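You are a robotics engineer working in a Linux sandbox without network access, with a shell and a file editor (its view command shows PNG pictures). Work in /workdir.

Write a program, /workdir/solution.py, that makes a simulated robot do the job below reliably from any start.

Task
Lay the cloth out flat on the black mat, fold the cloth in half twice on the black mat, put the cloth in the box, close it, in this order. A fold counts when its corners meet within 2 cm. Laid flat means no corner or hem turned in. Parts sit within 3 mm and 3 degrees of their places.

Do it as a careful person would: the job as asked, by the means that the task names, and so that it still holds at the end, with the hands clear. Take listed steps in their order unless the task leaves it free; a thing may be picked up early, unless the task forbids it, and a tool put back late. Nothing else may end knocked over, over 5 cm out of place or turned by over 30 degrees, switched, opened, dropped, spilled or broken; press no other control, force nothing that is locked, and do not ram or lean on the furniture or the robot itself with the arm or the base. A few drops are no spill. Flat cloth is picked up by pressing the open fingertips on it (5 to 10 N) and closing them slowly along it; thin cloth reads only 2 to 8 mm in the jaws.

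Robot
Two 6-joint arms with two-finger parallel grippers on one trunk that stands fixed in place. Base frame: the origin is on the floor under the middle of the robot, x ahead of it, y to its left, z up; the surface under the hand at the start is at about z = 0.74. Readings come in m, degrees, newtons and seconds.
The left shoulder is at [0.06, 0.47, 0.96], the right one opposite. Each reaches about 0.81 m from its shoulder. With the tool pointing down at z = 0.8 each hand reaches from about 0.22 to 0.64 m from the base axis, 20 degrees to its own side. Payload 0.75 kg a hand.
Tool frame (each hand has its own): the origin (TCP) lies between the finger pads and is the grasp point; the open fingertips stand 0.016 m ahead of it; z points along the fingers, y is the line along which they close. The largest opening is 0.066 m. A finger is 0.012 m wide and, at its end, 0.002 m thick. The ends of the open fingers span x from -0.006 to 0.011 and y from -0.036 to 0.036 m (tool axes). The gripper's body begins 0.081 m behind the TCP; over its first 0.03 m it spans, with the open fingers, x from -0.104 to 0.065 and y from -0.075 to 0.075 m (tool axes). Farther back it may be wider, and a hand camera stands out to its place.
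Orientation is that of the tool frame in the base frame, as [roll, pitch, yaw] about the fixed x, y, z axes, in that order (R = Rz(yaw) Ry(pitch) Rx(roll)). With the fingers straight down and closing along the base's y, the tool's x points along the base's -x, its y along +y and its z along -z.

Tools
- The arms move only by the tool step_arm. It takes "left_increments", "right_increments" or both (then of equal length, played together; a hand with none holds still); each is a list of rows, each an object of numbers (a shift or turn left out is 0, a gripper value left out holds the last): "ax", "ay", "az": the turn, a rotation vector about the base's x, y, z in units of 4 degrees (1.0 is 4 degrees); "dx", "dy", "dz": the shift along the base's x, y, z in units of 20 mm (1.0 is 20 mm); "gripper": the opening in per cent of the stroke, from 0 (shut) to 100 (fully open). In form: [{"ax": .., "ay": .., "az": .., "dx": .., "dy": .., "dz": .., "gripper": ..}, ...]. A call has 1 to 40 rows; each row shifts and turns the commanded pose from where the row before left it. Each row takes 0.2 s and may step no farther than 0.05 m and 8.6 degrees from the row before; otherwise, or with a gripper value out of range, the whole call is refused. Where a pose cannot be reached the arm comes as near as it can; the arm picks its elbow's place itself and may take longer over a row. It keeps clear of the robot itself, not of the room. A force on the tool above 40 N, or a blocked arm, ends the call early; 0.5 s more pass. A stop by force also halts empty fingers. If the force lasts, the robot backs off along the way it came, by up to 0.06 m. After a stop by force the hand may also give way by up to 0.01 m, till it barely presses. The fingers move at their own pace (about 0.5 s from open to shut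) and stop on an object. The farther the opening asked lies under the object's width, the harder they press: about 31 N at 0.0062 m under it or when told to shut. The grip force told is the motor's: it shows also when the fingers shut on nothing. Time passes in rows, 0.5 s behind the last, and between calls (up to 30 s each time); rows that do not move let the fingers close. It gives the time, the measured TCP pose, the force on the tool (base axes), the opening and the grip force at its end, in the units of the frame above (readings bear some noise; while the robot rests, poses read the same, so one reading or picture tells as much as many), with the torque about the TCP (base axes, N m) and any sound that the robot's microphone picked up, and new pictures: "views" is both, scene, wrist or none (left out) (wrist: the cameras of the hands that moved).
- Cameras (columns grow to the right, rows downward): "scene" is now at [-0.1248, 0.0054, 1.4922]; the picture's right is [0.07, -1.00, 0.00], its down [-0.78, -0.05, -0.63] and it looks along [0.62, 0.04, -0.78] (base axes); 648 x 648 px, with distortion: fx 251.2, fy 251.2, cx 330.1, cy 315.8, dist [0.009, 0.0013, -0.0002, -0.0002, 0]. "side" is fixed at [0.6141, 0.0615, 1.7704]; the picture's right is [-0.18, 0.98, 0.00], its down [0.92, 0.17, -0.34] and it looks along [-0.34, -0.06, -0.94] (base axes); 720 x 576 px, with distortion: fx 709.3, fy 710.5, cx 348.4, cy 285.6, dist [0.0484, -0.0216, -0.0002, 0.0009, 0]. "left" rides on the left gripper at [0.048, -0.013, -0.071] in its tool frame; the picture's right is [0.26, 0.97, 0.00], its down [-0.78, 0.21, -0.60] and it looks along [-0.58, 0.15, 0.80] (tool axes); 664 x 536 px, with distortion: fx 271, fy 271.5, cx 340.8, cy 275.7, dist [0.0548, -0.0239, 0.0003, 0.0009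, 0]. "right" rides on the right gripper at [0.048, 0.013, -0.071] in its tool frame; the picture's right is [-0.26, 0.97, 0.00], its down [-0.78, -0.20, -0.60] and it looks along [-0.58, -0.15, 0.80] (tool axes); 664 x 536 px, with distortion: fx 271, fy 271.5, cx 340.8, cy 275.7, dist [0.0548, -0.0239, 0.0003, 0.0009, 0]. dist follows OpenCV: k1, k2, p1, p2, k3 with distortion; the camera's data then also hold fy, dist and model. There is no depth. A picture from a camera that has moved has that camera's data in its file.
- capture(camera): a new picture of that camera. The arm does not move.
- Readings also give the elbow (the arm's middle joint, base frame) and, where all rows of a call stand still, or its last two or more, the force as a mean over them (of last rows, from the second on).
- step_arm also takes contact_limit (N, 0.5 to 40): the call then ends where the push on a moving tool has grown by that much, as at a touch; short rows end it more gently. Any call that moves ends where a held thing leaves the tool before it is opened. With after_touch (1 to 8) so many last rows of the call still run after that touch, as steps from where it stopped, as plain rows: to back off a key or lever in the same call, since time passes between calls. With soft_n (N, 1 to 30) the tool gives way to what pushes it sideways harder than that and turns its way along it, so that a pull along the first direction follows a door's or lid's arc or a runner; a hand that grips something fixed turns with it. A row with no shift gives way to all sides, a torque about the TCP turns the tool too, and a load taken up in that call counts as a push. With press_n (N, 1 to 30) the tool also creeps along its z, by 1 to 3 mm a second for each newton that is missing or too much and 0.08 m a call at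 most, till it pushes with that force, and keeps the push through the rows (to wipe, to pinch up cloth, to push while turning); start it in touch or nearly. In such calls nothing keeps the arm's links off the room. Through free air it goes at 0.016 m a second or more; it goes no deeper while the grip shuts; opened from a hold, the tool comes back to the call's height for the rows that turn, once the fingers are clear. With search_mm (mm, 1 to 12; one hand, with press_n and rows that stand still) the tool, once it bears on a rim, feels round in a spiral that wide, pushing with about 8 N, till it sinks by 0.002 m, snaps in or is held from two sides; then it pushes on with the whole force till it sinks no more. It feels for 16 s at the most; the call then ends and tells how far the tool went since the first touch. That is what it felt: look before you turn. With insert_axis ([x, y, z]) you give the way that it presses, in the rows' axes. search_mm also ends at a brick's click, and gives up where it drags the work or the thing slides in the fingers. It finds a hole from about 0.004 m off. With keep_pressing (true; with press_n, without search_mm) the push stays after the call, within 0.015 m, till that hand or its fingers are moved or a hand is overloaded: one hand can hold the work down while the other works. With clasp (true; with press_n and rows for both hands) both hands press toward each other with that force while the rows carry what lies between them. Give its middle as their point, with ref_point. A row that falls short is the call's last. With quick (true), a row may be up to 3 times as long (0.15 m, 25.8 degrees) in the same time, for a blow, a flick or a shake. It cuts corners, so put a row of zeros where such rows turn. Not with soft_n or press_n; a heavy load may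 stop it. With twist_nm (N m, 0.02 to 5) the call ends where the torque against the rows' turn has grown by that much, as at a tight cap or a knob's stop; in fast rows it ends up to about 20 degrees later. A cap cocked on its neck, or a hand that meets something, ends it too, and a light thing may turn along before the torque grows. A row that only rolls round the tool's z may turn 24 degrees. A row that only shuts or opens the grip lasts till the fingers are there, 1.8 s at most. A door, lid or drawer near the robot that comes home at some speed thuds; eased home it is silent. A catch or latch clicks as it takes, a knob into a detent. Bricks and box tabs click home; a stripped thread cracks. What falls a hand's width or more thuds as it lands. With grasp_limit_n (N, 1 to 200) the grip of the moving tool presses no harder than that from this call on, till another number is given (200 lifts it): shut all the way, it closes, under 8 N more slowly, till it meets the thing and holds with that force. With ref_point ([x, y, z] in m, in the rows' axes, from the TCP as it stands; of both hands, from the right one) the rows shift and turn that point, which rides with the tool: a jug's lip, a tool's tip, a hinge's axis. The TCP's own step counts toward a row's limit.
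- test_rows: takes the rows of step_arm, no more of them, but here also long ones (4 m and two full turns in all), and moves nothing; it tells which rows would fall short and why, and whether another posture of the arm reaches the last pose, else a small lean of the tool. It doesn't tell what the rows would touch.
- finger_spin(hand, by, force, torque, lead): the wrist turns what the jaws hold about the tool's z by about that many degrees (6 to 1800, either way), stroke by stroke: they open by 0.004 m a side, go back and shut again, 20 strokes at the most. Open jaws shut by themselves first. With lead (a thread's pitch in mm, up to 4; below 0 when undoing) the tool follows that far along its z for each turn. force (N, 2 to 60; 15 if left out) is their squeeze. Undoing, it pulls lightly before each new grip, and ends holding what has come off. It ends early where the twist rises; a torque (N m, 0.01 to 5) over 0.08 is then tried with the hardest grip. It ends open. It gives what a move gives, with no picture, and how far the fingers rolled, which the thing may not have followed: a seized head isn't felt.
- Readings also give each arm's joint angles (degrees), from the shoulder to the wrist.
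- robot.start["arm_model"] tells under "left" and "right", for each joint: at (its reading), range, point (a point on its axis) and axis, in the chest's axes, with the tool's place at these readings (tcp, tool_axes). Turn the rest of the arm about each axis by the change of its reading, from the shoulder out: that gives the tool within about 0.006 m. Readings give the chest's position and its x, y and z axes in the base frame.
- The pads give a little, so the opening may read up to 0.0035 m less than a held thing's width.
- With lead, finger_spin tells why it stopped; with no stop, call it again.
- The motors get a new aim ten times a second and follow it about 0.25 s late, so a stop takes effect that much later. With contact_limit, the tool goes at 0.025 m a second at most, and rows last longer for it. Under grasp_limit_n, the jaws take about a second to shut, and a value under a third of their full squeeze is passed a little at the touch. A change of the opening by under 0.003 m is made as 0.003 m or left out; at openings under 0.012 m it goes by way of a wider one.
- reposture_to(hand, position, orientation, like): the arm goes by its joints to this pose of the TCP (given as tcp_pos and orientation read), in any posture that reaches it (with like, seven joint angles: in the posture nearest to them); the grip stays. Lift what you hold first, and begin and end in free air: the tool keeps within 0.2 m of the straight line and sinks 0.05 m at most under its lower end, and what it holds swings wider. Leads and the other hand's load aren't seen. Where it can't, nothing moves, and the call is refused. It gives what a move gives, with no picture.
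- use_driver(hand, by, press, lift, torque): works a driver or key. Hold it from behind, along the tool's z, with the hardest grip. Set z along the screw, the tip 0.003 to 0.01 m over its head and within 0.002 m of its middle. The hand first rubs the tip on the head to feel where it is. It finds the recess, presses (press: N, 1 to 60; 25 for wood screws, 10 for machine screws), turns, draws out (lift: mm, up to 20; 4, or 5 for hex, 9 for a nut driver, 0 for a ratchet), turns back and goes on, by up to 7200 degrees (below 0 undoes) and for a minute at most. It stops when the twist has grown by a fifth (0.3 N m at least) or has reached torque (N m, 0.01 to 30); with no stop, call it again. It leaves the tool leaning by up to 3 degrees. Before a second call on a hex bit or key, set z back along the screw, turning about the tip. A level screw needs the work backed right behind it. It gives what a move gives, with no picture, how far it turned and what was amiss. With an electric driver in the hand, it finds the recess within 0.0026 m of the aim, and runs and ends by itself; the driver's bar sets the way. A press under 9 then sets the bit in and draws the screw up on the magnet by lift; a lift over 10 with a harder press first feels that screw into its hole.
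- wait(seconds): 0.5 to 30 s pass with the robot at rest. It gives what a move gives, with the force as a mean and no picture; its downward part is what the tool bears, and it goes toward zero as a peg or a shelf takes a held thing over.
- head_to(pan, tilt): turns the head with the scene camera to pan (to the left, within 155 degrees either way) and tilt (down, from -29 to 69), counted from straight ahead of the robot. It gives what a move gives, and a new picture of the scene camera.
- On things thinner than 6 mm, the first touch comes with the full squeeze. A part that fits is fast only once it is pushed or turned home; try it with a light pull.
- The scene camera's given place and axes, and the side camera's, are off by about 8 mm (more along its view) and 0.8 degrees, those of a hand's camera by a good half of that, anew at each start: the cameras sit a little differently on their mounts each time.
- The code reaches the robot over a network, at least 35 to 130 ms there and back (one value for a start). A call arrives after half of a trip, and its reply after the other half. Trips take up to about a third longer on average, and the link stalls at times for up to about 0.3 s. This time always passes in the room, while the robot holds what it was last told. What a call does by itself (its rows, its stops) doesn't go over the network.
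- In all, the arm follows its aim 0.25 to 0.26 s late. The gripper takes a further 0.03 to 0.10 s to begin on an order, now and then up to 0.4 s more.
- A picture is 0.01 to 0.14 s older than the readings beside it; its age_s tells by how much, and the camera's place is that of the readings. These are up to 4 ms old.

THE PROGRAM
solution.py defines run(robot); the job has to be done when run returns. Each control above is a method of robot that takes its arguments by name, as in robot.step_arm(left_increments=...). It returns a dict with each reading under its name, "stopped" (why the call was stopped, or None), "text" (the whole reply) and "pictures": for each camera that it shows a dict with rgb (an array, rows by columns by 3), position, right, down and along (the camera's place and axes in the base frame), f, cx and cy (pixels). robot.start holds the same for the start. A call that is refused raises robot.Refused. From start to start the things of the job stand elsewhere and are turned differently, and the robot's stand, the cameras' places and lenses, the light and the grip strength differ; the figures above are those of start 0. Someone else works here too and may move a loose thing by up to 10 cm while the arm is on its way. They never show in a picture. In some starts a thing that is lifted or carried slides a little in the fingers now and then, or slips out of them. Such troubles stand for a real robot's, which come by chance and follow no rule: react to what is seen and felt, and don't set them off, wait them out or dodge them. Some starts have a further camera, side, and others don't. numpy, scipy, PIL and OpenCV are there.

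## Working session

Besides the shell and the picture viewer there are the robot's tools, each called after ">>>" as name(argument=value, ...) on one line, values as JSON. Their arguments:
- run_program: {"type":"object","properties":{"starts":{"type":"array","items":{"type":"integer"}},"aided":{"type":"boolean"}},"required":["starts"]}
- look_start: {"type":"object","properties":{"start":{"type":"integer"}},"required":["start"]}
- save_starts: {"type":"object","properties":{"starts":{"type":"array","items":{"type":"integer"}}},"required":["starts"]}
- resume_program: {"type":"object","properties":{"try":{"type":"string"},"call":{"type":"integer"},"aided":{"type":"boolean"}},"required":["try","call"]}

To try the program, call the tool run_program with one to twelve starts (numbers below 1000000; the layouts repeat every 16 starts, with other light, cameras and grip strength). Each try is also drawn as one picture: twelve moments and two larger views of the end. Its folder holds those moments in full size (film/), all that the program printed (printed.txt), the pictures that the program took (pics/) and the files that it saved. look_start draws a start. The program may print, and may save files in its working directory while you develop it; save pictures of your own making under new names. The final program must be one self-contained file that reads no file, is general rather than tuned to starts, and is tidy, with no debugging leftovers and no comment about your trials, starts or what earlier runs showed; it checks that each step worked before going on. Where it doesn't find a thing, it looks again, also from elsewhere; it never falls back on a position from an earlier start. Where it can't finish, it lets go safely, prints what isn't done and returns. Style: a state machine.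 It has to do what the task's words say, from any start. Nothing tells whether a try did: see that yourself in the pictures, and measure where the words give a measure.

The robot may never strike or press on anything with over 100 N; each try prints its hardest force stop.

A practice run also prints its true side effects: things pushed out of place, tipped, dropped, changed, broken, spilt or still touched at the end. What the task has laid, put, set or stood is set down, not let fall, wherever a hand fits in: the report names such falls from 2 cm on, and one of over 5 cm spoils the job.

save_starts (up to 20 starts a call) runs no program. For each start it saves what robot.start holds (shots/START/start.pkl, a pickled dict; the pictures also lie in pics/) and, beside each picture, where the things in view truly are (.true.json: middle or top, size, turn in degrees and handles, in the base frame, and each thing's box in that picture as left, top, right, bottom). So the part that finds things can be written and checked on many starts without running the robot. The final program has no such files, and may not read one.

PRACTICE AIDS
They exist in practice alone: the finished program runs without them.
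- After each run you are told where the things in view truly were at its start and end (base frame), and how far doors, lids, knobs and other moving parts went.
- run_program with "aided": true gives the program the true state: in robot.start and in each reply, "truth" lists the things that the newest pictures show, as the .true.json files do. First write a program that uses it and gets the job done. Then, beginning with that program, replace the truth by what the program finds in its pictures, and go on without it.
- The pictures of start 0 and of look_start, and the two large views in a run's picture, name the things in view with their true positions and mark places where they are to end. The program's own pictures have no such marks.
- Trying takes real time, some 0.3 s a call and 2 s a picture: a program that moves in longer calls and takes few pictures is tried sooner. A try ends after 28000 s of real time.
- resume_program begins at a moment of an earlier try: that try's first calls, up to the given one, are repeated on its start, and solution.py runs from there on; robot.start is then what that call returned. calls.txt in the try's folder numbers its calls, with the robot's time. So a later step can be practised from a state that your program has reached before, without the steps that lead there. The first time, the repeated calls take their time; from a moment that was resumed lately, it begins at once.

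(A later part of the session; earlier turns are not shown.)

```bash
cd /workdir; cat src/a_head.py src/b_arm.py
```

```text
"""Spread a crumpled cloth, fold it twice, put it in its box and close the box."""
import math

import cv2
import numpy as np
from scipy import ndimage
from scipy.optimize import least_squares
from scipy.spatial import ConvexHull
from scipy.spatial.transform import Rotation

SIDES = ("left", "right")
SIGN = {"left": 1.0, "right": -1.0}
OTHER = {"left": "right", "right": "left"}
NEAREST_HAND = {"box": "left", "lid": "right"}
UP = np.array([0.0, 0.0, 1.0])

TABLE = 0.740                 # height of the mat
TIP = 0.016                   # fingertips ahead of the TCP
STROKE = 0.066                # largest opening of the jaws
BOX_HALF, BOX_HEIGHT = 0.108, 0.060
LID_PLATE = (0.010, 0.014)    # lower and upper face of the lid's plate over its foot
LID_HEIGHT = 0.039            # top of its handle
CLOTH = 0.315                 # side of the cloth


class Trouble(Exception):
    """A step cannot be carried out."""


# ---------------------------------------------------------------- geometry

def rot_x(deg):
    c, s = math.cos(math.radians(deg)), math.sin(math.radians(deg))
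    return np.array([[1, 0, 0], [0, c, -s], [0, s, c]])


def rot_y(deg):
    c, s = math.cos(math.radians(deg)), math.sin(math.radians(deg))
    return np.array([[c, 0, s], [0, 1, 0], [-s, 0, c]])


def rot_z(deg):
    c, s = math.cos(math.radians(deg)), math.sin(math.radians(deg))
    return np.array([[c, -s, 0], [s, c, 0], [0, 0, 1]])


def turn(vector):
    """Matrix of a rotation vector in degrees."""
    return cv2.Rodrigues(np.radians(np.asarray(vector, float)))[0]


def turn_vector(matrix):
    return Rotation.from_matrix(matrix).as_rotvec(degrees=True)


def norm(v):
    return float(np.linalg.norm(v))


def unit(v):
    return np.asarray(v, float) / max(norm(v), 1e-9)


def heading(v):
    return math.degrees(math.atan2(v[1], v[0]))


def direction(deg):
    return np.array([math.cos(math.radians(deg)), math.sin(math.radians(deg))])


def across(v):
    return np.array([-v[1], v[0]])


def wrap(deg, period=360.0):
    return (deg + period / 2) % period - period / 2


def at_height(xy, z):
    return np.array([xy[0], xy[1], z], float)


def hand_axes(closing, lean=0.0):
    """Fingers down, closing along the heading `closing`, leaned about that line."""
    return rot_z(closing - 90.0) @ rot_y(180.0 - lean)


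def square(place, half):
    """The four corners of a square at place = (x, y, yaw)."""
    u = direction(place[2]) * half
    return np.array([place[:2] + a * u + b * across(u) for a, b in ((1, 1), (-1, 1), (-1, -1), (1, -1))])


# ---------------------------------------------------------------- arms

class Arm:
    """Kinematics of one arm, with its calibration and the state of its soft joints.

    Joints (degrees): waist, shoulder, elbow, forearm roll, wrist pitch, wrist roll.
    """
    LOW = np.array([-110.0, -60.0, 6.0, -80.0, 10.0, -165.0])
    HIGH = np.array([110.0, 77.5, 150.0, 80.0, 118.0, 165.0])
    BAND = np.array([0.12, 0.92, 0.42, 0.10, 0.15, 0.12])       # half the dead band of friction
    GIVE = np.array([0.8, 0.25, 0.23, 3.0, 0.9, 3.0])           # degrees per N m

    def __init__(self, side, start):
        model = start["arm_model"][side]
        points = np.array(model["point"])
        self.side = side
        self.shoulder = points[1] + np.array(start["chest position"])
        self.upper = norm(points[3] - points[1])
        self.fore = norm(points[5] - points[3])
        self.hand = norm(model["tcp"] - points[5])
        self.offsets = np.zeros(6)          # true minus read joint angles
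        self.shift = np.zeros(3)            # true minus given place of the arm's foot
        self.slack = np.zeros(6)            # where each joint stands in its dead band, -1 to 1
        self.read(start)
        self.rebase()
        picture = start["pictures"][side]
        p, R = self.forward(self.q)
        self.lens = picture
        self.given_mount = (R.T @ (np.array(picture["position"]) - p), R.T @ camera_axes(picture))
        self.mount = self.given_mount

    def correct(self, errors):
        """Takes joint offsets (degrees), the camera's shift and turn (mm, degrees) and the foot's shift (mm)."""
        position, axes = self.given_mount
        self.offsets = errors[:6]
        self.mount = (position + axes @ errors[6:9] / 1000, axes @ turn(errors[9:12]))
        self.shift = errors[12:15] / 1000

    def frames(self, q):
        a = rot_z(q[0]) @ rot_y(q[1])
        b = a @ rot_y(q[2])
        c = b @ rot_z(q[3])
        R = c @ rot_y(q[4]) @ rot_z(q[5])
        elbow = self.shoulder + a[:, 2] * self.upper
        wrist = elbow + b[:, 2] * self.fore
        axes = np.array([UP, a[:, 1], a[:, 1], b[:, 2], c[:, 1], R[:, 2]])
        points = np.array([self.shoulder, self.shoulder, elbow, wrist, wrist, wrist])
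        return wrist + R[:, 2] * self.hand, R, axes, points

    def forward(self, q):
        return self.frames(q)[:2]

    def inverse(self, p, R):
        w = p - R[:, 2] * self.hand - self.shoulder
        cos = (w @ w - self.upper ** 2 - self.fore ** 2) / (2 * self.upper * self.fore)
        elbow = math.acos(min(1.0, max(-1.0, cos)))
        shoulder = math.atan2(math.hypot(w[0], w[1]), w[2]) - math.atan2(
            self.fore * math.sin(elbow), self.upper + self.fore * math.cos(elbow))
        waist, shoulder, elbow = heading(w), math.degrees(shoulder), math.degrees(elbow)
        W = (rot_z(waist) @ rot_y(shoulder + elbow)).T @ R
        wrist = (math.atan2(W[1, 2], W[0, 2]), math.acos(min(1.0, max(-1.0, W[2, 2]))),
                 math.atan2(W[2, 1], -W[2, 0]))
        return np.r_[waist, shoulder, elbow, np.degrees(wrist)]

    def joints_for(self, p, R):
        """The joint readings at which the tool truly has this pose."""
        return self.inverse(p - self.shift, R) - self.offsets

    def pose_at(self, q):
        """The true pose of the tool at these joint readings."""
        p, R = self.forward(q + self.offsets)
        return p + self.shift, R

    def margin(self, p, R):
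        """Degrees left to the nearest joint limit; below zero where the pose is out of reach."""
        q = self.joints_for(p, R)
        return float(min((q - self.LOW).min(), (self.HIGH - q).min()))

    @staticmethod
    def sag(q):
        a, b, c = np.sin(np.radians([q[1], q[1] + q[2], q[1] + q[2] + q[4]]))
        return np.array([0.0, 0.85 * a + 0.95 * b, 0.28 * b, 0.0, 0.2 * c, 0.0])

    def read(self, reply):
        R = Rotation.from_euler("xyz", reply[self.side + "_orientation"], degrees=True).as_matrix()
        self.q = self.inverse(np.array(reply[self.side + "_tcp_pos"]), R)
        self.p, self.R = self.pose_at(self.q)
        self.opening = reply[self.side + "_opening"]
        self.force = np.array(reply.get(self.side + "_mean force", reply[self.side + "_wrist_force"]))

    def rebase(self):
        """In free air, the motors' aim follows from where the arm has come to rest."""
        self.goal = self.q.copy()
        self.aim = self.q - self.sag(self.q) + self.BAND * self.slack

    def rows(self, path):
        """Rows for step_arm along (joints, opening, push) steps, made good for sag and friction."""
        rows = []
        p0, R0 = self.forward(self.aim)
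        for q, opening, push in path:
            bend = np.zeros(6)
            if push:
                p, _, axes, points = self.frames(q)
                bend = self.GIVE * np.einsum("ij,ij->i", np.cross(points - p, UP * push), axes)
            moving = np.abs(q - self.goal) > 0.04
            self.slack = np.where(moving, np.sign(q - self.goal), self.slack)
            self.goal = np.where(moving, q, self.goal)
            self.aim = q - self.sag(q) + self.BAND * self.slack + bend
            p1, R1 = self.forward(self.aim)
            shift, twist = (p1 - p0) / 0.02, turn_vector(R1 @ R0.T) / 4.0
            shift *= min(1.0, 2.45 / max(norm(shift), 1e-9))
            twist *= min(1.0, 2.1 / max(norm(twist), 1e-9))
            p0, R0 = p0 + shift * 0.02, turn(twist * 4.0) @ R0
            row = dict(zip(("dx", "dy", "dz", "ax", "ay", "az"), map(float, np.r_[shift, twist].round(6))))
            if opening is not None:
                row["gripper"] = float(np.clip(100.0 * opening / STROKE, 0.0, 100.0))
            rows.append(row)
        self.aim = self.inverse(p0, R0)
        return rows

    def camera_pose(self, q):
        p, R = self.pose_at(q)
        return p + R @ self.mount[0], R @ self.mount[1]


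# ---------------------------------------------------------------- cameras

def camera_axes(picture):
    u, _, v = np.linalg.svd(np.array([picture["right"], picture["down"], picture["along"]], float).T)
    return u @ v


class View:
    """A picture with the pose of its camera."""

    def __init__(self, name, picture, q=None, opening=None):
        self.name, self.q, self.opening = name, q, opening
        self.rgb = np.asarray(picture["rgb"])
        self.given_pose = np.array(picture["position"], float), camera_axes(picture)
        self.C, self.R = self.given_pose
        self.f = picture["f"]
        self.K = np.array([[self.f, 0, picture["cx"]], [0, picture.get("fy", self.f), picture["cy"]], [0, 0, 1.0]])
        self.dist = np.array(picture.get("dist", np.zeros(5)), float)
        self.free = np.ones(self.rgb.shape[:2], bool)       # pixels that no finger covers

    def project(self, points):
        c = (np.asarray(points, float).reshape(-1, 3) - self.C) @ self.R
        x = c[:, :2] / np.maximum(c[:, 2:], 1e-3)
        r2 = np.minimum((x * x).sum(1, keepdims=True), 2.6)
        k1, k2, p1, p2, k3 = self.dist
        xy = x[:, :1] * x[:, 1:]
        tangential = np.hstack([2 * p1 * xy + p2 * (r2 + 2 * x[:, :1] ** 2), 2 * p2 * xy + p1 * (r2 + 2 * x[:, 1:] ** 2)])
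        x = x * (1 + r2 * (k1 + r2 * (k2 + r2 * k3))) + np.where(r2 < 2.6, tangential, 0.0)
        return x * [self.K[0, 0], self.K[1, 1]] + self.K[:2, 2]

    def normalised(self, pixels):
        return cv2.undistortPoints(np.asarray(pixels, float).reshape(-1, 1, 2), self.K, self.dist).reshape(-1, 2)

    def rays(self, pixels):
        x = self.normalised(pixels)
        return np.c_[x, np.ones(len(x))] @ self.R.T

    def on_plane(self, pixels, z):
        d = self.rays(pixels)
        return self.C + d * (z - self.C[2]) / np.minimum(d[:, 2:], -1e-3)

    def region(self, points):
        """Mask of the convex hull of these points in space."""
        mask = np.zeros(self.rgb.shape[:2], np.uint8)
        hull = cv2.convexHull(np.clip(self.project(points), -4000, 4000).astype(np.int32))
        return cv2.fillConvexPoly(mask, hull, 1) > 0


def finger_points(opening, side):
    """Points in the tool frame whose hull holds one finger (side is 1 or -1)."""
    levels = ((0.017, -0.005, 0.008, 0.004), (-0.032, -0.015, 0.018, 0.037), (-0.06, -0.025, 0.014, 0.038))
    return np.array([[x, side * (opening / 2 + y), z] for z, x0, x1, wide in levels
                     for x in (x0, x1) for y in (-0.003, wide)])


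# ---------------------------------------------------------------- the robot

class Rig:
    """Moves the arms in true base coordinates and takes calibrated pictures."""

    def __init__(self, robot):
        self.robot = robot
        self.arms = {side: Arm(side, robot.start) for side in SIDES}
        self.scene_error = np.zeros(6)
        self.reply = robot.start
        self.stopped = None

    def take(self, reply):
        self.reply = reply
        for arm in self.arms.values():
            arm.read(reply)

    def play(self, paths, contact=False, **options):
        """Runs equally long paths of (joints, opening, push); False if the robot stopped early."""
        length = len(next(iter(paths.values())))
        for first in range(0, length, 40):
            rows = {side + "_increments": self.arms[side].rows(path[first:first + 40]) for side, path in paths.items()}
            self.take(self.robot.step_arm(**rows, **options))
            self.stopped = self.reply["stopped"]
            if self.stopped:
                log('   STOP t=%.0f' % self.reply['time'], self.stopped[:150])  #dev
                break
        for side in paths:
            arm = self.arms[side]
            if self.stopped:
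                arm.goal, arm.aim = arm.q.copy(), arm.q.copy()
            elif not contact:
                arm.rebase()
        return not self.stopped

    def follow(self, routes, opening=None, step=0.025, twist=6.0, rest=1, **options):
        """Straight lines through the poses (p, R) of each hand's route, the hands in step."""
        starts = {side: self.arms[side].pose_at(self.arms[side].goal) for side in routes}
        paths = {side: [] for side in routes}
        for leg in range(len(next(iter(routes.values())))):
            moves = {side: (route[leg][0] - starts[side][0], turn_vector(route[leg][1] @ starts[side][1].T))
                     for side, route in routes.items()}
            count = max(1, math.ceil(max(max(norm(d) / step, norm(w) / twist) for d, w in moves.values())))
            for side, (d, w) in moves.items():
                p, R = starts[side]
                paths[side] += [(self.arms[side].joints_for(p + d * t, turn(w * t) @ R), opening, 0.0)
                                for t in np.arange(1, count + 1) / count]
                starts[side] = routes[side][leg]
        return self.play({side: path + path[-1:] * rest for side, path in paths.items()}, **options)

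    def go(self, poses, **options):
        return self.follow({side: [pose] for side, pose in poses.items()}, **options)

    def settle(self, poses, within=0.0012, tries=3, **options):
        """Goes to these poses and corrects what is left."""
        for _ in range(tries):
            if not self.go(poses, **options):
                return False
            if all(norm(self.arms[side].p - p) < within for side, (p, _) in poses.items()):
                break
        return True

    def swing(self, poses, opening=None, rest=1):
        """Moves through free air by the joints."""
        goals = {side: self.arms[side].joints_for(*pose) for side, pose in poses.items()}
        count = 1
        for side, q in goals.items():
            arm = self.arms[side]
            way = [arm.forward(arm.goal + (q - arm.goal) * t) for t in np.linspace(0, 1, 9)]
            for (p0, R0), (p1, R1) in zip(way, way[1:]):
                count = max(count, math.ceil(8 * max(norm(p1 - p0) / 0.04, norm(turn_vector(R1 @ R0.T)) / 7.8)))
        steps = np.r_[np.arange(1, count + 1) / count, np.ones(rest)]
        return self.play({side: [(self.arms[side].goal + (q - self.arms[side].goal) * t, opening, 0.0) for t in steps]
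                          for side, q in goals.items()})

    def parked(self, side):
        arm = self.arms[side]
        return arm.shoulder + [0.25, -0.05 * SIGN[side], 0.06], hand_axes(90.0 - 11.0 * SIGN[side])

    def park(self, sides=SIDES, opening=None):
        self.swing({side: self.parked(side) for side in sides}, opening)

    def look(self, name):
        picture = self.robot.capture(camera=name)["pictures"][name]
        arm = self.arms.get(name)
        return self.place_view(View(name, picture, arm.q.copy(), arm.opening) if arm else View(name, picture))

    def pose_of(self, view):
        if view.name in self.arms:
            return self.arms[view.name].camera_pose(view.q)
        return view.given_pose[0] + self.scene_error[:3] / 1000, turn(self.scene_error[3:]) @ view.given_pose[1]

    def place_view(self, view):
        """Gives the view its calibrated pose and masks the fingers in it."""
        view.C, view.R = self.pose_of(view)
        if view.name in self.arms:
            arm = self.arms[view.name]
            p, R = arm.pose_at(view.q)
            covered = np.zeros_like(view.free)
            for finger in (1, -1):
                covered |= view.region(p + finger_points(view.opening, finger) @ R.T)
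            view.free = ~ndimage.binary_dilation(np.maximum.accumulate(covered, axis=0), iterations=5)
        return view

    def viewpoint(self, side, target, distance, lean, roll, row=115):
        """Tool pose from which the hand's camera sees the target above the fingers."""
        arm = self.arms[side]
        ray = arm.mount[1] @ unit([0.0, (row - arm.lens["cy"]) / arm.lens["f"], 1.0])
        p = np.asarray(target, float)
        for _ in range(4):
            R = rot_z(heading(p - arm.shoulder)) @ rot_y(180.0 - lean) @ rot_z(roll)
            p = target - R @ (ray * distance + arm.mount[0])
        return p, R
```

```bash
cd /workdir; cat src/c_rigid.py src/d_room.py
```

```text
# ---------------------------------------------------------------- box and lid in pictures

def mat_colour(view):
    """Median colour of the dark, grey pixels on the table."""
    xs, ys = np.meshgrid(np.linspace(0.26, 0.8, 50), np.linspace(-0.55, 0.55, 90))
    values, seen = sample(view, view.rgb, np.c_[xs.ravel(), ys.ravel(), np.full(xs.size, TABLE)])
    values = values[seen & (values.max(1) - values.min(1) < 0.3 * values.max(1))]
    if len(values) < 20:
        return np.full(3, 70.0)
    return np.median(values[values.sum(1) <= np.percentile(values.sum(1), 45)], axis=0)


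def balanced(view):
    """The picture in units of the mat's colour."""
    if not hasattr(view, "relative"):
        view.relative = (view.rgb / np.maximum(mat_colour(view), 8.0)).astype(np.float32)
    return view.relative


def sample(view, image, points):
    """Values of the image at these points in space, and which of them are in plain view."""
    pixels = view.project(points)
    height, width = view.free.shape
    seen = ((np.asarray(points).reshape(-1, 3) - view.C) @ view.R[:, 2] > 0.02)
    seen &= (pixels > 1).all(1) & (pixels < [width - 2, height - 2]).all(1)
    pixels = np.where(seen[:, None], pixels, 0.0)
    seen &= view.free[pixels[:, 1].astype(int), pixels[:, 0].astype(int)]
    planes = [image] if image.ndim == 2 else [image[..., k] for k in range(image.shape[2])]
    values = [ndimage.map_coordinates(plane, pixels.T[::-1], order=1, output=float) for plane in planes]
    return (values[0] if image.ndim == 2 else np.stack(values, 1)), seen


def score_image(view, kind):
    """Near 1 on the lid or the box, near 0 on the mat."""
    im = balanced(view)
    if kind == "lid":
        return np.clip((im[..., 2] - np.maximum(im[..., 0], 0.8 * im[..., 1]) - 0.15) / 1.0, 0, 1.6)
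    return np.clip(im.min(2) - 0.8 * (im.max(2) - im.min(2)) - 0.6, 0, 2.0)


def block(kind, place, foot=TABLE):
    """Corners of the lid's plate or of the box."""
    heights = LID_PLATE if kind == "lid" else (0.0, BOX_HEIGHT)
    return np.array([at_height(c, foot + z) for z in heights for c in square(np.asarray(place), BOX_HALF)])


def trace(view, score, vertices, reach, pose=None):
    """Edge points near the outline of a block: (normalised point, first vertex, second vertex)."""
    C, R = view.C, view.R
    if pose is not None:
        view.C, view.R = pose
    ring = ConvexHull(view.project(vertices)).vertices
    middle = view.project(vertices.mean(0))[0]
    found = [np.zeros((0, 4))]
    offsets = np.arange(-reach, reach + 0.01, 0.5)
    smooth = cv2.GaussianBlur(np.minimum(score, 1.0) if reach > 5 else score, (0, 0), 0.6 + reach / 30)
    for a, b in zip(ring, np.roll(ring, -1)):
        upright = norm(vertices[a] - vertices[b]) < 0.1
        in_shadow = max(a, b) < 4 and norm(vertices[4] - vertices[0]) > 0.02
        if upright or in_shadow:
            continue
        along = np.linspace(0.06, 0.94, 24)[:, None]
        points = vertices[a] + (vertices[b] - vertices[a]) * along
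        _, seen = sample(view, smooth, points)
        pixels = view.project(points)
        normals = np.array([unit(across(t)) for t in np.gradient(pixels, axis=0)])
        normals *= np.sign(((pixels - middle) * normals).sum(1))[:, None]
        line = pixels[:, None] + normals[:, None] * offsets[None, :, None]
        at = [line[..., 1], line[..., 0]]
        drop = -np.gradient(ndimage.map_coordinates(smooth, at, order=1, mode="nearest"), axis=1)
        drop *= ndimage.map_coordinates(view.free.astype(np.uint8), at, order=0)
        for i in np.flatnonzero(seen):
            k = int(drop[i].argmax())
            near = slice(max(0, k - 4), k + 5)
            if drop[i, near].sum() > 0.2 and 0 < k < len(offsets) - 1:
                weights = np.maximum(drop[i, near] - 0.3 * drop[i, k], 0)
                edge = pixels[i] + normals[i] * (weights @ offsets[near] / weights.sum())
                found.append(np.r_[view.normalised(edge)[0], a, b][None])
    view.C, view.R = C, R
    return np.vstack(found)


def misfit(pose, vertices, edge, f):
    """Distances in pixels from traced edge points to the block's edges."""
    c = (vertices - pose[0]) @ pose[1]
    lines = np.cross(c[edge[:, 2].astype(int)], c[edge[:, 3].astype(int)])
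    return f * ((lines[:, :2] * edge[:, :2]).sum(1) + lines[:, 2]) / np.hypot(lines[:, 0], lines[:, 1])


def lock_on(view, kind, place):
    """Traces a block's outline although the camera's pose is only roughly known."""
    score, vertices = score_image(view, kind), block(kind, place)
    reaches = (48, 24, 10, 4) if view.q is not None else (4,)
    shift = np.zeros(6)

    def pose(x):
        return view.C + x[:3] / 1000, turn(x[3:]) @ view.R

    for reach in reaches:
        edge = trace(view, score, vertices, reach, pose(shift))
        if len(edge) < 16:
            return edge[:0]
        spread = max(0.5, reach / 8)
        shift = least_squares(lambda x: np.r_[misfit(pose(x), vertices, edge, view.f) / spread, x[:3] / 30, x[3:] / 6],
                              shift, loss="cauchy").x
    return edge[np.abs(misfit(pose(shift), vertices, edge, view.f)) < 1.2]


def fit_place(views, kind, place, reaches, foot=TABLE):
    """The place (x, y, yaw) of the lid or box that fits calibrated views, and how much of its outline agrees."""
    place = np.array(place, float)
    scores = [score_image(view, kind) for view in views]
    scale = np.array([0.001, 0.001, 0.5])

    def errors(x):
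        vertices = block(kind, place + x * scale, foot)
        return np.concatenate([misfit((v.C, v.R), vertices, e, v.f) for v, e in zip(views, edges)])

    for reach in reaches:
        edges = [trace(v, s, block(kind, place, foot), reach) for v, s in zip(views, scores)]
        if sum(map(len, edges)) < 16:
            return place, 0
        step = least_squares(lambda x: np.r_[errors(x) / max(0.5, reach / 6), x / 50], np.zeros(3), loss="cauchy").x
        good = int((np.abs(errors(step)) < 1.5).sum())
        place = place + step * scale
    return place, good


def search_block(view, kind):
    """Rough place of the lid or the box anywhere on the table, or None."""
    cell = 0.006
    xs, ys = np.meshgrid(np.arange(0.06, 0.96, cell), np.arange(-0.78, 0.78, cell), indexing="ij")
    height = TABLE + (LID_PLATE[1] if kind == "lid" else BOX_HEIGHT / 2)
    values, seen = sample(view, np.minimum(score_image(view, kind), 1.0), np.c_[xs.ravel(), ys.ravel(), np.full(xs.size, height)])
    top = (values * seen).reshape(xs.shape).astype(np.float32)
    grid = np.stack(np.meshgrid(*[np.arange(-36, 37) * cell] * 2, indexing="ij"), -1)
    allowed = (xs > 0.24) & (xs < 0.78) & (np.abs(ys) < 0.58)
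    best = (0.0, None)
    for yaw in np.arange(0, 90, 5.0):
        u, v = grid @ direction(yaw), grid @ across(direction(yaw))
        means = [cv2.filter2D(top, -1, (k / k.sum()).astype(np.float32)) for k in
                 [(np.abs(u) < 0.104) & (np.abs(v) < 0.104)] +
                 [(np.abs(a - 0.135) < 0.02) & (np.abs(b) < 0.108) for a, b in ((u, v), (-u, v), (v, u), (-v, u))]]
        around = np.sort(means[1:], axis=0)
        contrast = (means[0] - 0.2 * around[3] - 0.5 * around[2] - 0.15 * (around[1] + around[0])) * allowed
        k = np.unravel_index(contrast.argmax(), contrast.shape)
        if contrast[k] > best[0]:
            best = (contrast[k], np.array([xs[k], ys[k], yaw]))
    return best[1] if best[0] > 0.3 else None


def handle_heading(views, place, foot=TABLE):
    """Heading of the lid's handle: its top is lighter than what lies close around it."""
    lengthwise = np.r_[-0.026:-0.0139:7j, 0.014:0.026:7j]
    contrasts = []
    for yaw in (place[2], place[2] + 90.0):
        u, v = direction(yaw), across(direction(yaw))
        total = 0.0
        for view in views:
            light = np.log(view.rgb.mean(2) + 4.0)
            lines = [sample(view, light, [at_height(place[:2] + a * u + b * v, foot + LID_HEIGHT) for a in lengthwise])
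                     for b in (-0.013, -0.004, 0.004, 0.013)]
            seen = np.all([line[1] for line in lines], axis=0)
            total += ((lines[1][0] + lines[2][0] - lines[0][0] - lines[3][0]) * seen).sum()
        contrasts.append(total)
    return place[2] + 90.0 * int(np.argmax(contrasts))


def calibrate(rig, sightings, places):
    """Fits the arms' and cameras' errors, and the places of box and lid, to their outlines.

    sightings are (kind, view); returns the places and, for each sighting, whether it agrees.
    """
    joint, mount, base = [1.2, 0.7, 0.7, 2.0, 2.0, 2.0], [4, 4, 7, 0.5, 0.5, 0.5], [7, 5, 3]
    spread = np.r_[joint, mount, base, joint, mount, base, [8, 8, 12, 0.9, 0.9, 0.9], [60, 60, 15] * 2]

    def apply(x):
        x = x * spread
        rig.arms["left"].correct(x[:15])
        rig.arms["right"].correct(x[15:30])
        rig.scene_error = x[30:36]
        return {kind: places[kind] + y * [0.001, 0.001, 1] for kind, y in (("lid", x[36:39]), ("box", x[39:]))}

    def errors(x):
        blocks = {kind: block(kind, place) for kind, place in apply(x).items()}
        return [misfit(rig.pose_of(view), blocks[kind], edge, view.f) for (kind, view), edge in zip(sightings, edges)]

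    def solve(x, scale):
        return least_squares(lambda x: np.concatenate(errors(x) + [x * 0.7]), x, loss="cauchy", f_scale=scale, max_nfev=15).x

    x = np.zeros(len(spread))
    apply(x)
    edges = [lock_on(rig.place_view(view), kind, places[kind])[::2]
             if view.name in ("scene", NEAREST_HAND[kind]) else np.zeros((0, 4)) for kind, view in sightings]
    for scale in (15.0, 4.0, 1.5):
        x = solve(x, scale)
    for reach, scale in ((16, 2.0), (7, 1.0), (4, 0.8)):
        found = apply(x)
        edges = [trace(rig.place_view(view), score_image(view, kind), block(kind, found[kind]), min(reach, 16 if view.q is not None else 4))
                 for kind, view in sightings]
        x = solve(x, scale)
    agrees = [int((np.abs(e) < 1.0).sum()) >= max(14, 0.6 * len(e)) for e in errors(x)]
    found = apply(x)
    rig.take(rig.reply)
    return found, agrees


# ---------------------------------------------------------------- room for the hands

def hand_outline():
    """Points on the gripper's rail, motor, camera and wrist, in the tool frame."""
    parts = (((-0.030, 0.028), np.linspace(-0.076, 0.076, 9), (-0.066, -0.105)),
             (np.linspace(-0.108, -0.03, 5), (-0.026, 0.026), (-0.092, -0.14)),
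             ((0.035, 0.064), (-0.026, 0.0, 0.026), (-0.060,)),
             ((-0.035, 0.035), (-0.035, 0.035), (-0.16, -0.22)))
    return np.array([(x, y, z) for xs, ys, zs in parts for x in xs for y in ys for z in zs])


HAND_BALLS = np.array([(0.0, y, -0.085, 0.033) for y in (-0.05, -0.025, 0.0, 0.025, 0.05)]
                      + [(x, 0.0, -0.118, 0.033) for x in (-0.08, -0.05)] + [(0.045, 0.0, -0.076, 0.024)]
                      + [(0.0, 0.0, z, 0.036) for z in (-0.13, -0.165, -0.2)]
                      + [(0.0, y, z, r) for y in (-0.024, 0.024) for z, r in ((-0.045, 0.030), (-0.005, 0.021))])


class Room:
    """What stands round the cloth, and hand poses that keep clear of it."""
    HAND = hand_outline()
    FIXTURES = (((-0.33, 0.0, 0.0), (0.5, 2.0), 0.835),      # the robot's own stand
                ((1.32, 0.0, 0.0), (0.5, 2.0), 2.0),         # the wall behind the table
                ((0.5, 1.10, 0.0), (2.0, 0.5), 2.0),         # the wall at its left
                ((0.85, 0.55, 0.0), (0.21, 0.22), 0.89))     # what is stored in their corner

    def __init__(self, rig):
        self.rig = rig
        self.places = {}

    def obstacles(self, without=()):
        solids = list(self.FIXTURES)
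        if "box" in self.places and "box" not in without:
            solids.append((self.places["box"], (BOX_HALF, BOX_HALF), TABLE + BOX_HEIGHT))
        if "lid" in self.places and "lid" not in without:
            solids.append((self.places["lid"], (BOX_HALF, BOX_HALF), TABLE + LID_PLATE[1]))
            solids.append((self.places["lid"], (0.03, 0.009), TABLE + LID_HEIGHT))
        return solids

    def gaps(self, points, without=()):
        """Distance of each point from the nearest obstacle; below zero inside it."""
        gaps = []
        for place, half, top in self.obstacles(without):
            u = direction(place[2])
            d = points[:, :2] - np.asarray(place[:2])
            out = np.c_[np.abs(d @ u) - half[0], np.abs(d @ across(u)) - half[1], points[:, 2] - top]
            gaps.append(np.linalg.norm(np.maximum(out, 0), axis=1) + np.minimum(out.max(1), 0))
        return np.min(gaps, axis=0)

    def floor_gaps(self, points, without=()):
        """The same for points (x, y) on the mat."""
        points = np.asarray(points, float).reshape(-1, 2)
        return self.gaps(np.c_[points, np.full(len(points), TABLE - 1.0)], without)

    def clearance(self, p, R, opening=0.0, without=()):
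        body = p + self.HAND @ R.T
        fingers = p + np.vstack([finger_points(opening, 1), finger_points(opening, -1)]) @ R.T
        return min(self.gaps(np.vstack([body, fingers]), without).min(), body[:, 2].min() - TABLE)

    def pose(self, side, tip, closing, opening=0.0, level=True, without=(), least=0.0):
        """The most upright pose with the fingertips at `tip`, or None.

        With `level` the hand leans only about its closing line, so that both fingers meet the mat.
        """
        arm = self.rig.arms[side]
        outward = unit((tip - arm.shoulder)[:2])
        for lean in np.arange(least, 46.0 if level else 76.0, 3.0):
            if level:
                choices = [hand_axes(closing, lean * s) for s in (1, -1)]
                choices.sort(key=lambda R: -R[:2, 2] @ outward)
            else:
                choices = [turn(at_height(-across(outward) * lean, 0.0)) @ hand_axes(closing)]
            for R in choices:
                p = tip - R @ [0.002, 0.0, TIP] + UP * 0.008 * math.sin(math.radians(lean))
                if arm.margin(p, R) > 2.5 and self.clearance(p, R, opening, without) > 0.006:
                    return p, R
        return None

    def balls(self, side, pose):
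        """Balls (x, y, z, radius) that hold the hand and the forearm."""
        arm = self.rig.arms[side]
        joints = arm.frames(arm.inverse(*pose))[3]
        forearm = np.c_[np.linspace(joints[2], joints[3], 7), np.full(7, 0.042)]
        return np.vstack([np.c_[pose[0] + HAND_BALLS[:, :3] @ pose[1].T, HAND_BALLS[:, 3]], forearm])

    def spaces(self, lefts, rights):
        """Distance between the two arms for every pair of these poses."""
        a = np.array([self.balls("left", pose) for pose in lefts])[:, None, :, None]
        b = np.array([self.balls("right", pose) for pose in rights])[None, :, None, :]
        return (np.linalg.norm(a[..., :3] - b[..., :3], axis=-1) - a[..., 3] - b[..., 3]).min((2, 3))

    def apart(self, poses):
        return float(self.spaces([poses["left"]], [poses["right"]])[0, 0])

    def grip(self, side, point, inward, opening, bite=None, layers=1, beside=None, leeway=0):
        """The easiest Grip closing along `inward`, or None.

        Without `bite` it is a flat pinch centred on the point; with it, the point is on the cloth's
        edge and the inner finger stands that far inside.
        """
        best = None
        for off in sorted(range(-leeway, leeway + 1, 15), key=abs):
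            line = direction(heading(inward) + off)
            middle = point + line * (bite - opening / 2) if bite else point
            for flip in (0.0, 180.0):
                closing = self.natural(side, middle, heading(line))
                closing -= math.copysign(flip, closing - self.natural(side, middle, None))
                if best and 0.4 * abs(off) + flip / 18 >= best.cost:
                    continue
                pose = self.pose(side, at_height(middle, TABLE), closing, opening)
                if pose is None:
                    continue
                grip = Grip(side, pose, closing, opening, line if bite else None, layers)
                grip.cost = lean_of(pose) + 0.4 * abs(off) + flip / 18
                ends = (grip.at(opening), grip.at(0.0))
                if min(self.rig.arms[side].margin(*end) for end in ends) < 0.0 or self.clearance(*ends[1]) < 0.0:
                    continue
                if beside and min(self.apart({side: end, OTHER[side]: beside}) for end in ends) < 0.015:
                    continue
                if best is None or grip.cost < best.cost:
                    best = grip
        return best

    def leanings(self, side, tip, axes, without=()):
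        """(lean, pose) for each reachable way to lean these tool axes with the fingertips at `tip`."""
        found = []
        for lean in (0, 6, 12, 20, 28, 36, 44, 55):
            for towards in range(0, 360, 30) if lean else (0,):
                pose = with_tip(tip, leaned(axes, direction(towards), lean))
                if self.rig.arms[side].margin(*pose) > 2.5 and self.clearance(*pose, without=without) > 0.006:
                    found.append((lean, pose))
        return found

    def pair(self, tips, axes, last, steady):
        """Poses of two hands close together; the `steady` one keeps its tool axes if it can."""
        options = {side: [(lean * (4.0 if side == steady else 1.0) + 0.5 * norm(turn_vector(pose[1] @ last[side][1].T)), pose)
                          for lean, pose in self.leanings(side, tips[side], axes[side])] for side in SIDES}
        if all(options.values()):
            (left_costs, lefts), (right_costs, rights) = (zip(*options[side]) for side in SIDES)
            costs = np.where(self.spaces(lefts, rights) > 0.012, np.add.outer(left_costs, right_costs), np.inf)
            a, b = np.unravel_index(costs.argmin(), costs.shape)
            if np.isfinite(costs[a, b]):
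                return {"left": lefts[a], "right": rights[b]}
        raise Trouble("the hands have no room beside each other")

    def natural(self, side, point, closing):
        """Of the two headings along a closing line, the one that turns the wrist less."""
        ahead = heading(np.asarray(point)[:2] - self.rig.arms[side].shoulder[:2]) + 90.0
        return ahead if closing is None else ahead + wrap(closing - ahead, 180.0)


def lean_of(pose):
    return math.degrees(math.acos(min(1.0, -pose[1][2, 2])))


def raised(pose, height):
    return pose[0] + UP * height, pose[1]


def tip_of(pose):
    return pose[0] + pose[1] @ [0.002, 0.0, TIP]



def with_tip(tip, R):
    return tip - R @ [0.002, 0.0, TIP], R


def leaned(R, towards, degrees):
    """Tool axes turned so that the fingers point more to the given side."""
    return turn(at_height(-across(towards) * degrees, 0.0)) @ R


def tilted(pose, towards, rise, opening):
    """The pose with the finger on the given side higher than the other by `rise`."""
    sine = min(0.2, rise / (opening + 0.002))
    return with_tip(tip_of(pose) + UP * sine * (opening + 0.002) / 2, leaned(pose[1], towards, math.degrees(math.asin(sine))))


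class Grip:
    """One hand's way of taking the cloth.

    A flat pinch has both fingers on the cloth and takes its top layer. A gather rests one finger
    on the cloth and sweeps the other along the mat against the edge, which takes all the layers.
    """

    def __init__(self, side, pose, closing, opening, inward, layers):
        self.side, self.pose, self.closing, self.opening = side, pose, closing, opening
        self.inward, self.layers, self.cost = inward, layers, 0.0

    def at(self, opening):
        """The pose of the hand when the jaws have closed to this opening."""
        if self.inward is None:
            return self.pose
        moved = self.pose[0] + at_height(self.inward * (self.opening - opening) / 2, 0.0), self.pose[1]
        return tilted(moved, self.inward, 0.001 + 0.0012 * self.layers, opening)
```

```bash
cd /workdir; cat src/e_sight.py src/f_hands.py src/h_fold.py
```

```text
# ---------------------------------------------------------------- the cloth in pictures

def yellowness(view):
    """Above zero on the cloth, below zero elsewhere."""
    if not hasattr(view, "yellow"):
        red, green, blue = cv2.GaussianBlur(balanced(view), (0, 0), 0.7).transpose(2, 0, 1)
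        strength = red - blue - 0.25 * red - 0.28
        hue = 8.0 * (green - blue - 0.6 * (red - blue))
        view.yellow = np.clip(np.minimum(strength, hue), -0.5, 0.5)
    return view.yellow


class Outline:
    """The cloth's outline on the mat: what every view that sees a spot takes for cloth."""
    CELL = 0.002
    ORIGIN = np.array([0.14, -0.64])
    SHAPE = (360, 630)

    def __init__(self, views, height=0.002):
        cells = np.indices(self.SHAPE).reshape(2, -1).T
        points = np.c_[self.ORIGIN + cells * self.CELL, np.full(len(cells), TABLE + height)]
        score = np.full(len(cells), np.inf)
        for view in views:
            values, seen = sample(view, yellowness(view), points)
            score = np.where(seen, np.minimum(score, values), score)
        self.seen = np.isfinite(score).reshape(self.SHAPE)
        mask = ndimage.binary_closing(self.seen & (score.reshape(self.SHAPE) > 0), iterations=1)
        labels, count = ndimage.label(mask)
        self.mask = ndimage.binary_fill_holes(labels == 1 + np.argmax(np.bincount(labels.ravel(), minlength=2)[1:]))
        self.area = float(self.mask.sum()) * self.CELL ** 2
        self.points = self.ORIGIN + np.argwhere(self.mask) * self.CELL
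        self.middle = self.points.mean(0) if self.area else None
        self.rim = self.trace_rim() if self.area else None

    def trace_rim(self):
        """The outline as points one cell apart, counter-clockwise."""
        rim = max(cv2.findContours(self.mask.astype(np.uint8), cv2.RETR_EXTERNAL, cv2.CHAIN_APPROX_NONE)[0], key=len)
        rim = ndimage.gaussian_filter1d(self.ORIGIN + rim[:, 0, ::-1] * self.CELL, 1.0, axis=0, mode="wrap")
        closed = np.vstack([rim, rim[:1]])
        way = np.r_[0, np.cumsum(np.linalg.norm(np.diff(closed, axis=0), axis=1))]
        steps = np.arange(0, max(way[-1], self.CELL), self.CELL)
        rim = np.c_[np.interp(steps, way, closed[:, 0]), np.interp(steps, way, closed[:, 1])]
        return rim if (rim[:, 0] * np.roll(rim[:, 1], -1) - rim[:, 1] * np.roll(rim[:, 0], -1)).sum() > 0 else rim[::-1]

    def angles(self, span):
        """The inner angle at each rim point between the points `span` before and behind it."""
        k = round(span / self.CELL)
        ahead, back = np.roll(self.rim, -k, axis=0) - self.rim, np.roll(self.rim, k, axis=0) - self.rim
        start = np.degrees(np.arctan2(ahead[:, 1], ahead[:, 0]))
        angle = (np.degrees(np.arctan2(back[:, 1], back[:, 0])) - start) % 360
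        return angle, start + angle / 2

    def tips(self):
        """Places where the outline sticks out, each with how little it looks like a free corner."""
        (fine, _), (middle, inward), (wide, _) = self.angles(0.010), self.angles(0.026), self.angles(0.046)
        sharp = 0.6 * fine + 0.4 * middle
        found = []
        for i in np.flatnonzero((sharp == ndimage.minimum_filter1d(sharp, 25, mode="wrap")) & (middle < 150)):
            bow = 0.0
            for way in (1, -1):
                side = self.rim[(i + way * np.arange(2, 24)) % len(self.rim)]
                bow += np.abs((side - side[0]) @ across(unit(side[-1] - side[0]))).max()
            doubt = abs(middle[i] - 88) / 25 + abs(wide[i] - 85) / 30 + max(0.0, fine[i] - 105) / 15 + bow / 0.008
            found.append(Tip(i, self.rim[i], -direction(inward[i]), doubt))
        return sorted(found, key=lambda tip: tip.doubt)

    def corners(self):
        """Where the lines of the four edges meet: near left, near right, far right, far left."""
        corners = cv2.boxPoints(cv2.minAreaRect(self.points.astype(np.float32))).astype(float)
        for reach in (0.03, 0.012, 0.006):
            lines = []
            for a, b in zip(corners, np.roll(corners, -1, axis=0)):
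                u = unit(b - a)
                share = (self.rim - a) @ u / max(norm(b - a), 1e-6)
                edge = self.rim[(np.abs(share - 0.5) < 0.35) & (np.abs((self.rim - a) @ across(u)) < reach)]
                line = cv2.fitLine(edge.astype(np.float32), cv2.DIST_HUBER, 0.002, 1e-4, 1e-4).ravel() if len(edge) > 5 else np.r_[u, a]
                lines.append(line.astype(float) if abs(line[:2] @ u) > 0.9 else np.r_[u, a])
            corners = np.array([a[2:] + a[:2] * np.linalg.lstsq(np.c_[a[:2], -b[:2]], b[2:] - a[2:], rcond=None)[0][0]
                                for a, b in zip(np.roll(lines, 1, axis=0), lines)])
        if across(corners[1] - corners[0]) @ (corners[2] - corners[1]) < 0:
            corners = corners[::-1]
        return np.roll(corners, -int(np.argmin((corners + np.roll(corners, -1, axis=0))[:, 0])), axis=0)


class Tip:
    def __init__(self, index, point, outward, doubt):
        self.index, self.point, self.outward, self.doubt = index, point, outward, doubt


# ---------------------------------------------------------------- handling cloth

class Hands:
    """Pinches, carries, stretches and lays cloth."""
    PRESS = 9.0               # newtons on the mat during a pinch
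    HELD = 0.0009             # least opening with cloth in the jaws

    def __init__(self, rig, room):
        self.rig, self.room, self.arms = rig, room, rig.arms
        self.closing = {}

    def pose(self, side):
        return self.arms[side].p.copy(), self.arms[side].R.copy()

    def tip(self, side):
        return tip_of(self.pose(side))

    def holds(self, side):
        return self.HELD < self.arms[side].opening < 0.02

    def span(self):
        return norm(self.tip("left") - self.tip("right"))

    def touch_down(self, poses, force=PRESS, settle=True):
        """Sets the fingertips on what lies under them and presses."""
        if settle:
            self.rig.settle({side: raised(pose, 0.014) for side, pose in poses.items()}, within=0.0015, tries=2)
            self.rig.go({side: raised(pose, 0.002) for side, pose in poses.items()}, step=0.005, contact=True)
        for _ in range(5):
            heights = {side: self.arms[side].p[2] for side in poses}
            for side, (p, R) in poses.items():
                self.arms[side].goal = self.arms[side].q.copy()
            self.rig.play({side: [(self.arms[side].goal, None, force)] * 2 for side in poses}, contact=True)
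            if max(heights[side] - self.arms[side].p[2] for side in poses) < 0.0012:
                break

    def rub(self, paths, force=PRESS):
        """Follows paths of (pose, opening) pressed on the mat; what the hands lag is added to their aim."""
        extra = {side: UP * (self.arms[side].p[2] - path[0][0][0][2]) for side, path in paths.items()}
        length = len(next(iter(paths.values())))
        for first in range(1, length + 4, 4):
            parts = {side: path[first:first + 4] or path[-1:] * 2 for side, path in paths.items()}
            rows = {side: [(self.arms[side].joints_for(p + extra[side], R), opening, force) for (p, R), opening in part]
                    for side, part in parts.items()}
            for _ in range(4):
                if self.rig.play(rows, contact=True):
                    break
                rows = {side: part[-1:] * 2 for side, part in rows.items()}
            for side, part in parts.items():
                lag = extra[side][:2] + (part[-1][0][0] - self.arms[side].p)[:2]
                extra[side][:2] = lag * min(1.0, 0.02 / max(norm(lag), 1e-9))
            log('    rub', {k: ((p[-1][0][0] - self.arms[k].p) * 1000).round(1).tolist() + [self.arms[k].opening, round(self.arms[k].force[2])] for k, p in parts.items()})  #dev

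    def approach(self, grips):
        self.rig.swing({grip.side: raised(grip.at(grip.opening), 0.10) for grip in grips}, max(grip.opening for grip in grips), rest=0)

    def pinch(self, grips, lift=0.03):
        """Takes the cloth with these grips and lifts it a little; True if every hand holds."""
        self.closing.update({grip.side: grip.closing for grip in grips})
        self.approach(grips)
        self.rig.play({grip.side: [(self.arms[grip.side].goal, grip.opening, 0.0)] for grip in grips})
        self.touch_down({grip.side: grip.at(grip.opening) for grip in grips})
        self.rub({grip.side: [(grip.at(opening), opening) for opening in np.linspace(grip.opening, 0.0, 9)] for grip in grips})
        self.keep_going({grip.side: [raised(grip.at(0.0), lift)] for grip in grips}, step=0.01)
        log('  PINCH', {g.side: (self.arms[g.side].opening, round(lean_of(g.pose))) for g in grips})  #dev
        return all(self.holds(grip.side) for grip in grips)

    def keep_going(self, routes, **options):
        """Follows the routes, and takes them up again where a stop was only cloth shifting."""
        for _ in range(4):
            if self.rig.follow(routes, **options) or "left the tool" not in self.rig.stopped:
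                break
            log('   stop', self.rig.stopped[:60], [self.arms[k].opening for k in routes])  #dev
            side = next(iter(routes))
            ends = np.array([pose[0] for pose in routes[side]])
            k = int(np.linalg.norm(ends - self.arms[side].p, axis=1).argmin())
            if k + 1 < len(ends) and (self.arms[side].p - ends[k]) @ (ends[k + 1] - ends[k]) > 0:
                k += 1
            routes = {side: route[k:] for side, route in routes.items()}

    def carrying(self, side, point, without=()):
        """The pose in which this hand holds its cloth at a point, or None."""
        closing = self.closing[side]
        ahead = self.room.natural(side, point, None)
        for back in (0, 20, 40, 60, 90):
            pose = self.room.pose(side, np.asarray(point, float), closing - math.copysign(back, closing - ahead),
                                  level=False, without=without)
            if pose:
                return pose
        return None

    def carry(self, routes, step=0.022, without=(), **options):
        """Takes the fingertips along routes = {side: points}."""
        poses = {side: [self.carrying(side, point, without) for point in points] for side, points in routes.items()}
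        if any(pose is None for route in poses.values() for pose in route):
            raise Trouble("the cloth's way is out of reach")
        self.keep_going(poses, step=step, **options)

    def abreast(self, y, span, way, **options):
        """Carries an edge of the cloth, square to the robot, through the points (x, z) of the way."""
        self.carry({side: [(x, y + SIGN[side] * span / 2, z) for x, z in way] for side in SIDES}, **options)

    def square_up(self):
        """Notes that the held edge is to be turned square to the robot."""
        twist = wrap(90.0 - heading(self.tip("left") - self.tip("right")))
        for side in SIDES:
            self.closing[side] += twist

    def stretch(self, limit):
        """Moves the hands apart until the cloth holds them back; returns their distance."""
        poses = {side: self.arms[side].pose_at(self.arms[side].goal) for side in SIDES}
        along = unit(poses["left"][0] - poses["right"][0])
        lags, pulled = [], 0.0
        while self.span() < limit and pulled < 0.3 and all(map(self.holds, SIDES)):
            pulled += 0.016
            self.rig.go({side: (p + along * SIGN[side] * pulled / 2, R) for side, (p, R) in poses.items()}, contact=True)
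            lags.append(pulled - self.span())
            if self.rig.stopped or lags[-1] - min(lags) > 0.008:
                break
        return self.span()

    def let_go(self, sides, opening=0.04):
        self.rig.play({side: [(self.arms[side].goal, opening * t, 0.0) for t in (0.3, 0.6, 1, 1)] for side in sides})
        self.lift_off(sides)

    def lift_off(self, sides):
        routes = {side: [raised(self.pose(side), 0.03), raised(self.pose(side), 0.11)] for side in sides}
        self.keep_going(routes, step=0.02, rest=0)


# ---------------------------------------------------------------- folding

class Folder:
    """Folds by lifting the fold line and laying the two halves down together, their corners trailing."""
    NEAR = 0.285              # where the near edge of the cloth is laid
    HALF = CLOTH / 2

    def __init__(self, rig, room, hands):
        self.rig, self.room, self.hands = rig, room, hands

    def left_limit(self, near, far):
        """How far to the left cloth may lie between these distances from the robot."""
        xs = np.linspace(near, far, 12)
        for y in np.arange(0.16, -0.1, -0.005):
            if min(self.room.floor_gaps(np.c_[xs, np.full(12, y - back)], without=("lid",)).min() for back in (0.0, 0.05, 0.1)) > 0.035:
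                return y
        return -0.1

    def once(self, corners):
        """Folds the flat cloth across the middle of its left and right hems."""
        hands = self.hands
        middles = {"left": (corners[0] + corners[3]) / 2, "right": (corners[1] + corners[2]) / 2}
        line = unit(middles["left"] - middles["right"])
        grips = [self.room.grip(side, middles[side] - SIGN[side] * line * 0.012, across(line), 0.05) for side in SIDES]
        if not all(grips):
            raise Trouble("the hems are out of reach")
        if not hands.pinch(grips):
            return False
        span = hands.span()
        hands.square_up()
        end = self.NEAR + self.HALF - 0.006
        y = min(0.0, self.left_limit(0.22, end + 0.03) - self.HALF)
        hands.carry({side: [at_height(hands.tip(side), 0.86)] for side in SIDES}, step=0.015, rest=0)
        hands.abreast(y, span, [(end - 0.10, 0.92), (end - 0.19, 0.92)], step=0.015)
        JOB.truth('hang1')  #dev
        hands.abreast(y, span, [(end - 0.16, 0.875), (end - 0.04, 0.775), (end, 0.752)], step=0.015)
        hands.let_go(SIDES, 0.045)
        return True

    def twice(self, corners):
        """Folds the strip across the middle of its open edge, which is near, and of its folded edge."""
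        hands, room = self.hands, self.room
        near, far = (corners[0] + corners[1]) / 2, (corners[2] + corners[3]) / 2
        line = unit(far - near)
        hems = room.grip("left", near, line, 0.044, bite=0.036, layers=2)
        fold = room.grip("right", far - line * 0.006, across(line), 0.05)
        if not (hems and fold):
            raise Trouble("the folded cloth is out of reach")
        self.rig.park(["left"])
        if not hands.pinch([fold], lift=0.008):
            return False
        aside = [pose for _, pose in room.leanings("right", hands.tip("right"), fold.pose[1])
                 if min(room.apart({"right": pose, "left": raised(hems.at(opening), height)})
                        for opening, height in ((hems.opening, 0.05), (hems.opening, 0.0), (0.0, 0.0))) > 0.015]
        if not aside:
            raise Trouble("the hands have no room beside each other")
        hands.keep_going({"right": aside[:1]})
        if not hands.pinch([hems], lift=0.008):
            return False
        JOB.close_up('right', 'fold'); JOB.close_up('left', 'hems')  #dev
        tips = {"left": tip_of(hems.at(0.0)), "right": tip_of(fold.pose)}
        axes = {"left": hems.at(0.0)[1], "right": fold.pose[1]}
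        middle = (tips["left"] + tips["right"]) / 2
        twist = wrap(90.0 - heading(tips["left"] - tips["right"]))
        y = min(-0.01, self.left_limit(0.26, 0.56) - 0.105)
        end = 0.52
        top, start = at_height(middle, 0.915), np.array([0.28, y, 0.915])
        way = [(at_height(middle, 0.79), 0.0), (top, 0.0)] + [(top + (start - top) * t, twist * t) for t in (0.25, 0.5, 0.75, 1.0)]
        way += [(np.array([x, y, z]), twist) for x, z in ((0.29, 0.873), (0.39, 0.865), (end - 0.04, 0.778), (end, 0.755))]
        route = [{side: hands.pose(side) for side in SIDES}]
        for point, angle in way:
            route.append(room.pair({side: point + rot_z(angle) @ ((tips[side] - middle) * [1, 1, 0]) for side in SIDES},
                                   {side: rot_z(angle) @ axes[side] for side in SIDES}, route[-1], steady="left"))
        log('  leans', [[round(lean_of(b[k])) for k in SIDES] for b in route], 'roll', [round(norm(turn_vector(b['left'][1] @ (rot_z(w[1]) @ axes['left']).T))) for b, w in zip(route[1:], way)])  #dev
        for part in (route[1:-4], route[-4:-3], route[-3:-2], route[-2:]):
            hands.keep_going({side: [poses[side] for poses in part] for side in SIDES}, step=0.015, twist=4.0, rest=3)
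            JOB.truth('fold2 %s' % [self.rig.arms[k].opening for k in SIDES]); JOB.side_shot('f2')  #dev
        hands.let_go(SIDES, 0.035)
        return True

    def stow(self, corners):
        """Lifts the packet by the corner where all its layers are joined and lays it in the box."""
        hands, room = self.hands, self.room
        inward = unit(corners.mean(0) - corners[0])
        grip = room.grip("left", corners[0], inward, 0.06, bite=0.05, layers=4, leeway=15)
        if not grip:
            raise Trouble("the folded cloth is out of reach")
        self.rig.park(["right"])
        if not hands.pinch([grip]):
            return False
        JOB.close_up('left', 'C')  #dev
        length = self.HALF * math.sqrt(2) - 0.03
        box = room.places["box"]
        way = min((direction(box[2] + 45.0 + 90.0 * k) for k in range(4)), key=lambda way: way @ inward)
        top = TABLE + BOX_HEIGHT + length + 0.04
        tip = hands.tip("left")[:2]
        hands.carry({"left": [at_height(tip + inward * 0.03, 0.85), at_height(tip + inward * 0.08, top)]}, step=0.015)
        JOB.truth('hang %s' % self.rig.arms['left'].opening); JOB.side_shot('hang')  #dev
        hands.closing["left"] += wrap(heading(-way) - heading(inward))
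        floor = TABLE + 0.004
        hands.carry({"left": [at_height(box[:2] - way * 0.085, top), at_height(box[:2] - way * 0.085, floor + length + 0.015)]}, step=0.015, rest=3)
        JOB.truth('over')  #dev
        hands.carry({"left": [at_height(box[:2] + way * s, floor + z) for s, z in ((-0.075, length - 0.02), (0.05, 0.045), (0.072, 0.018))]},
                    step=0.012, without=("box",))
        hands.let_go(["left"], 0.016)
        return True
```

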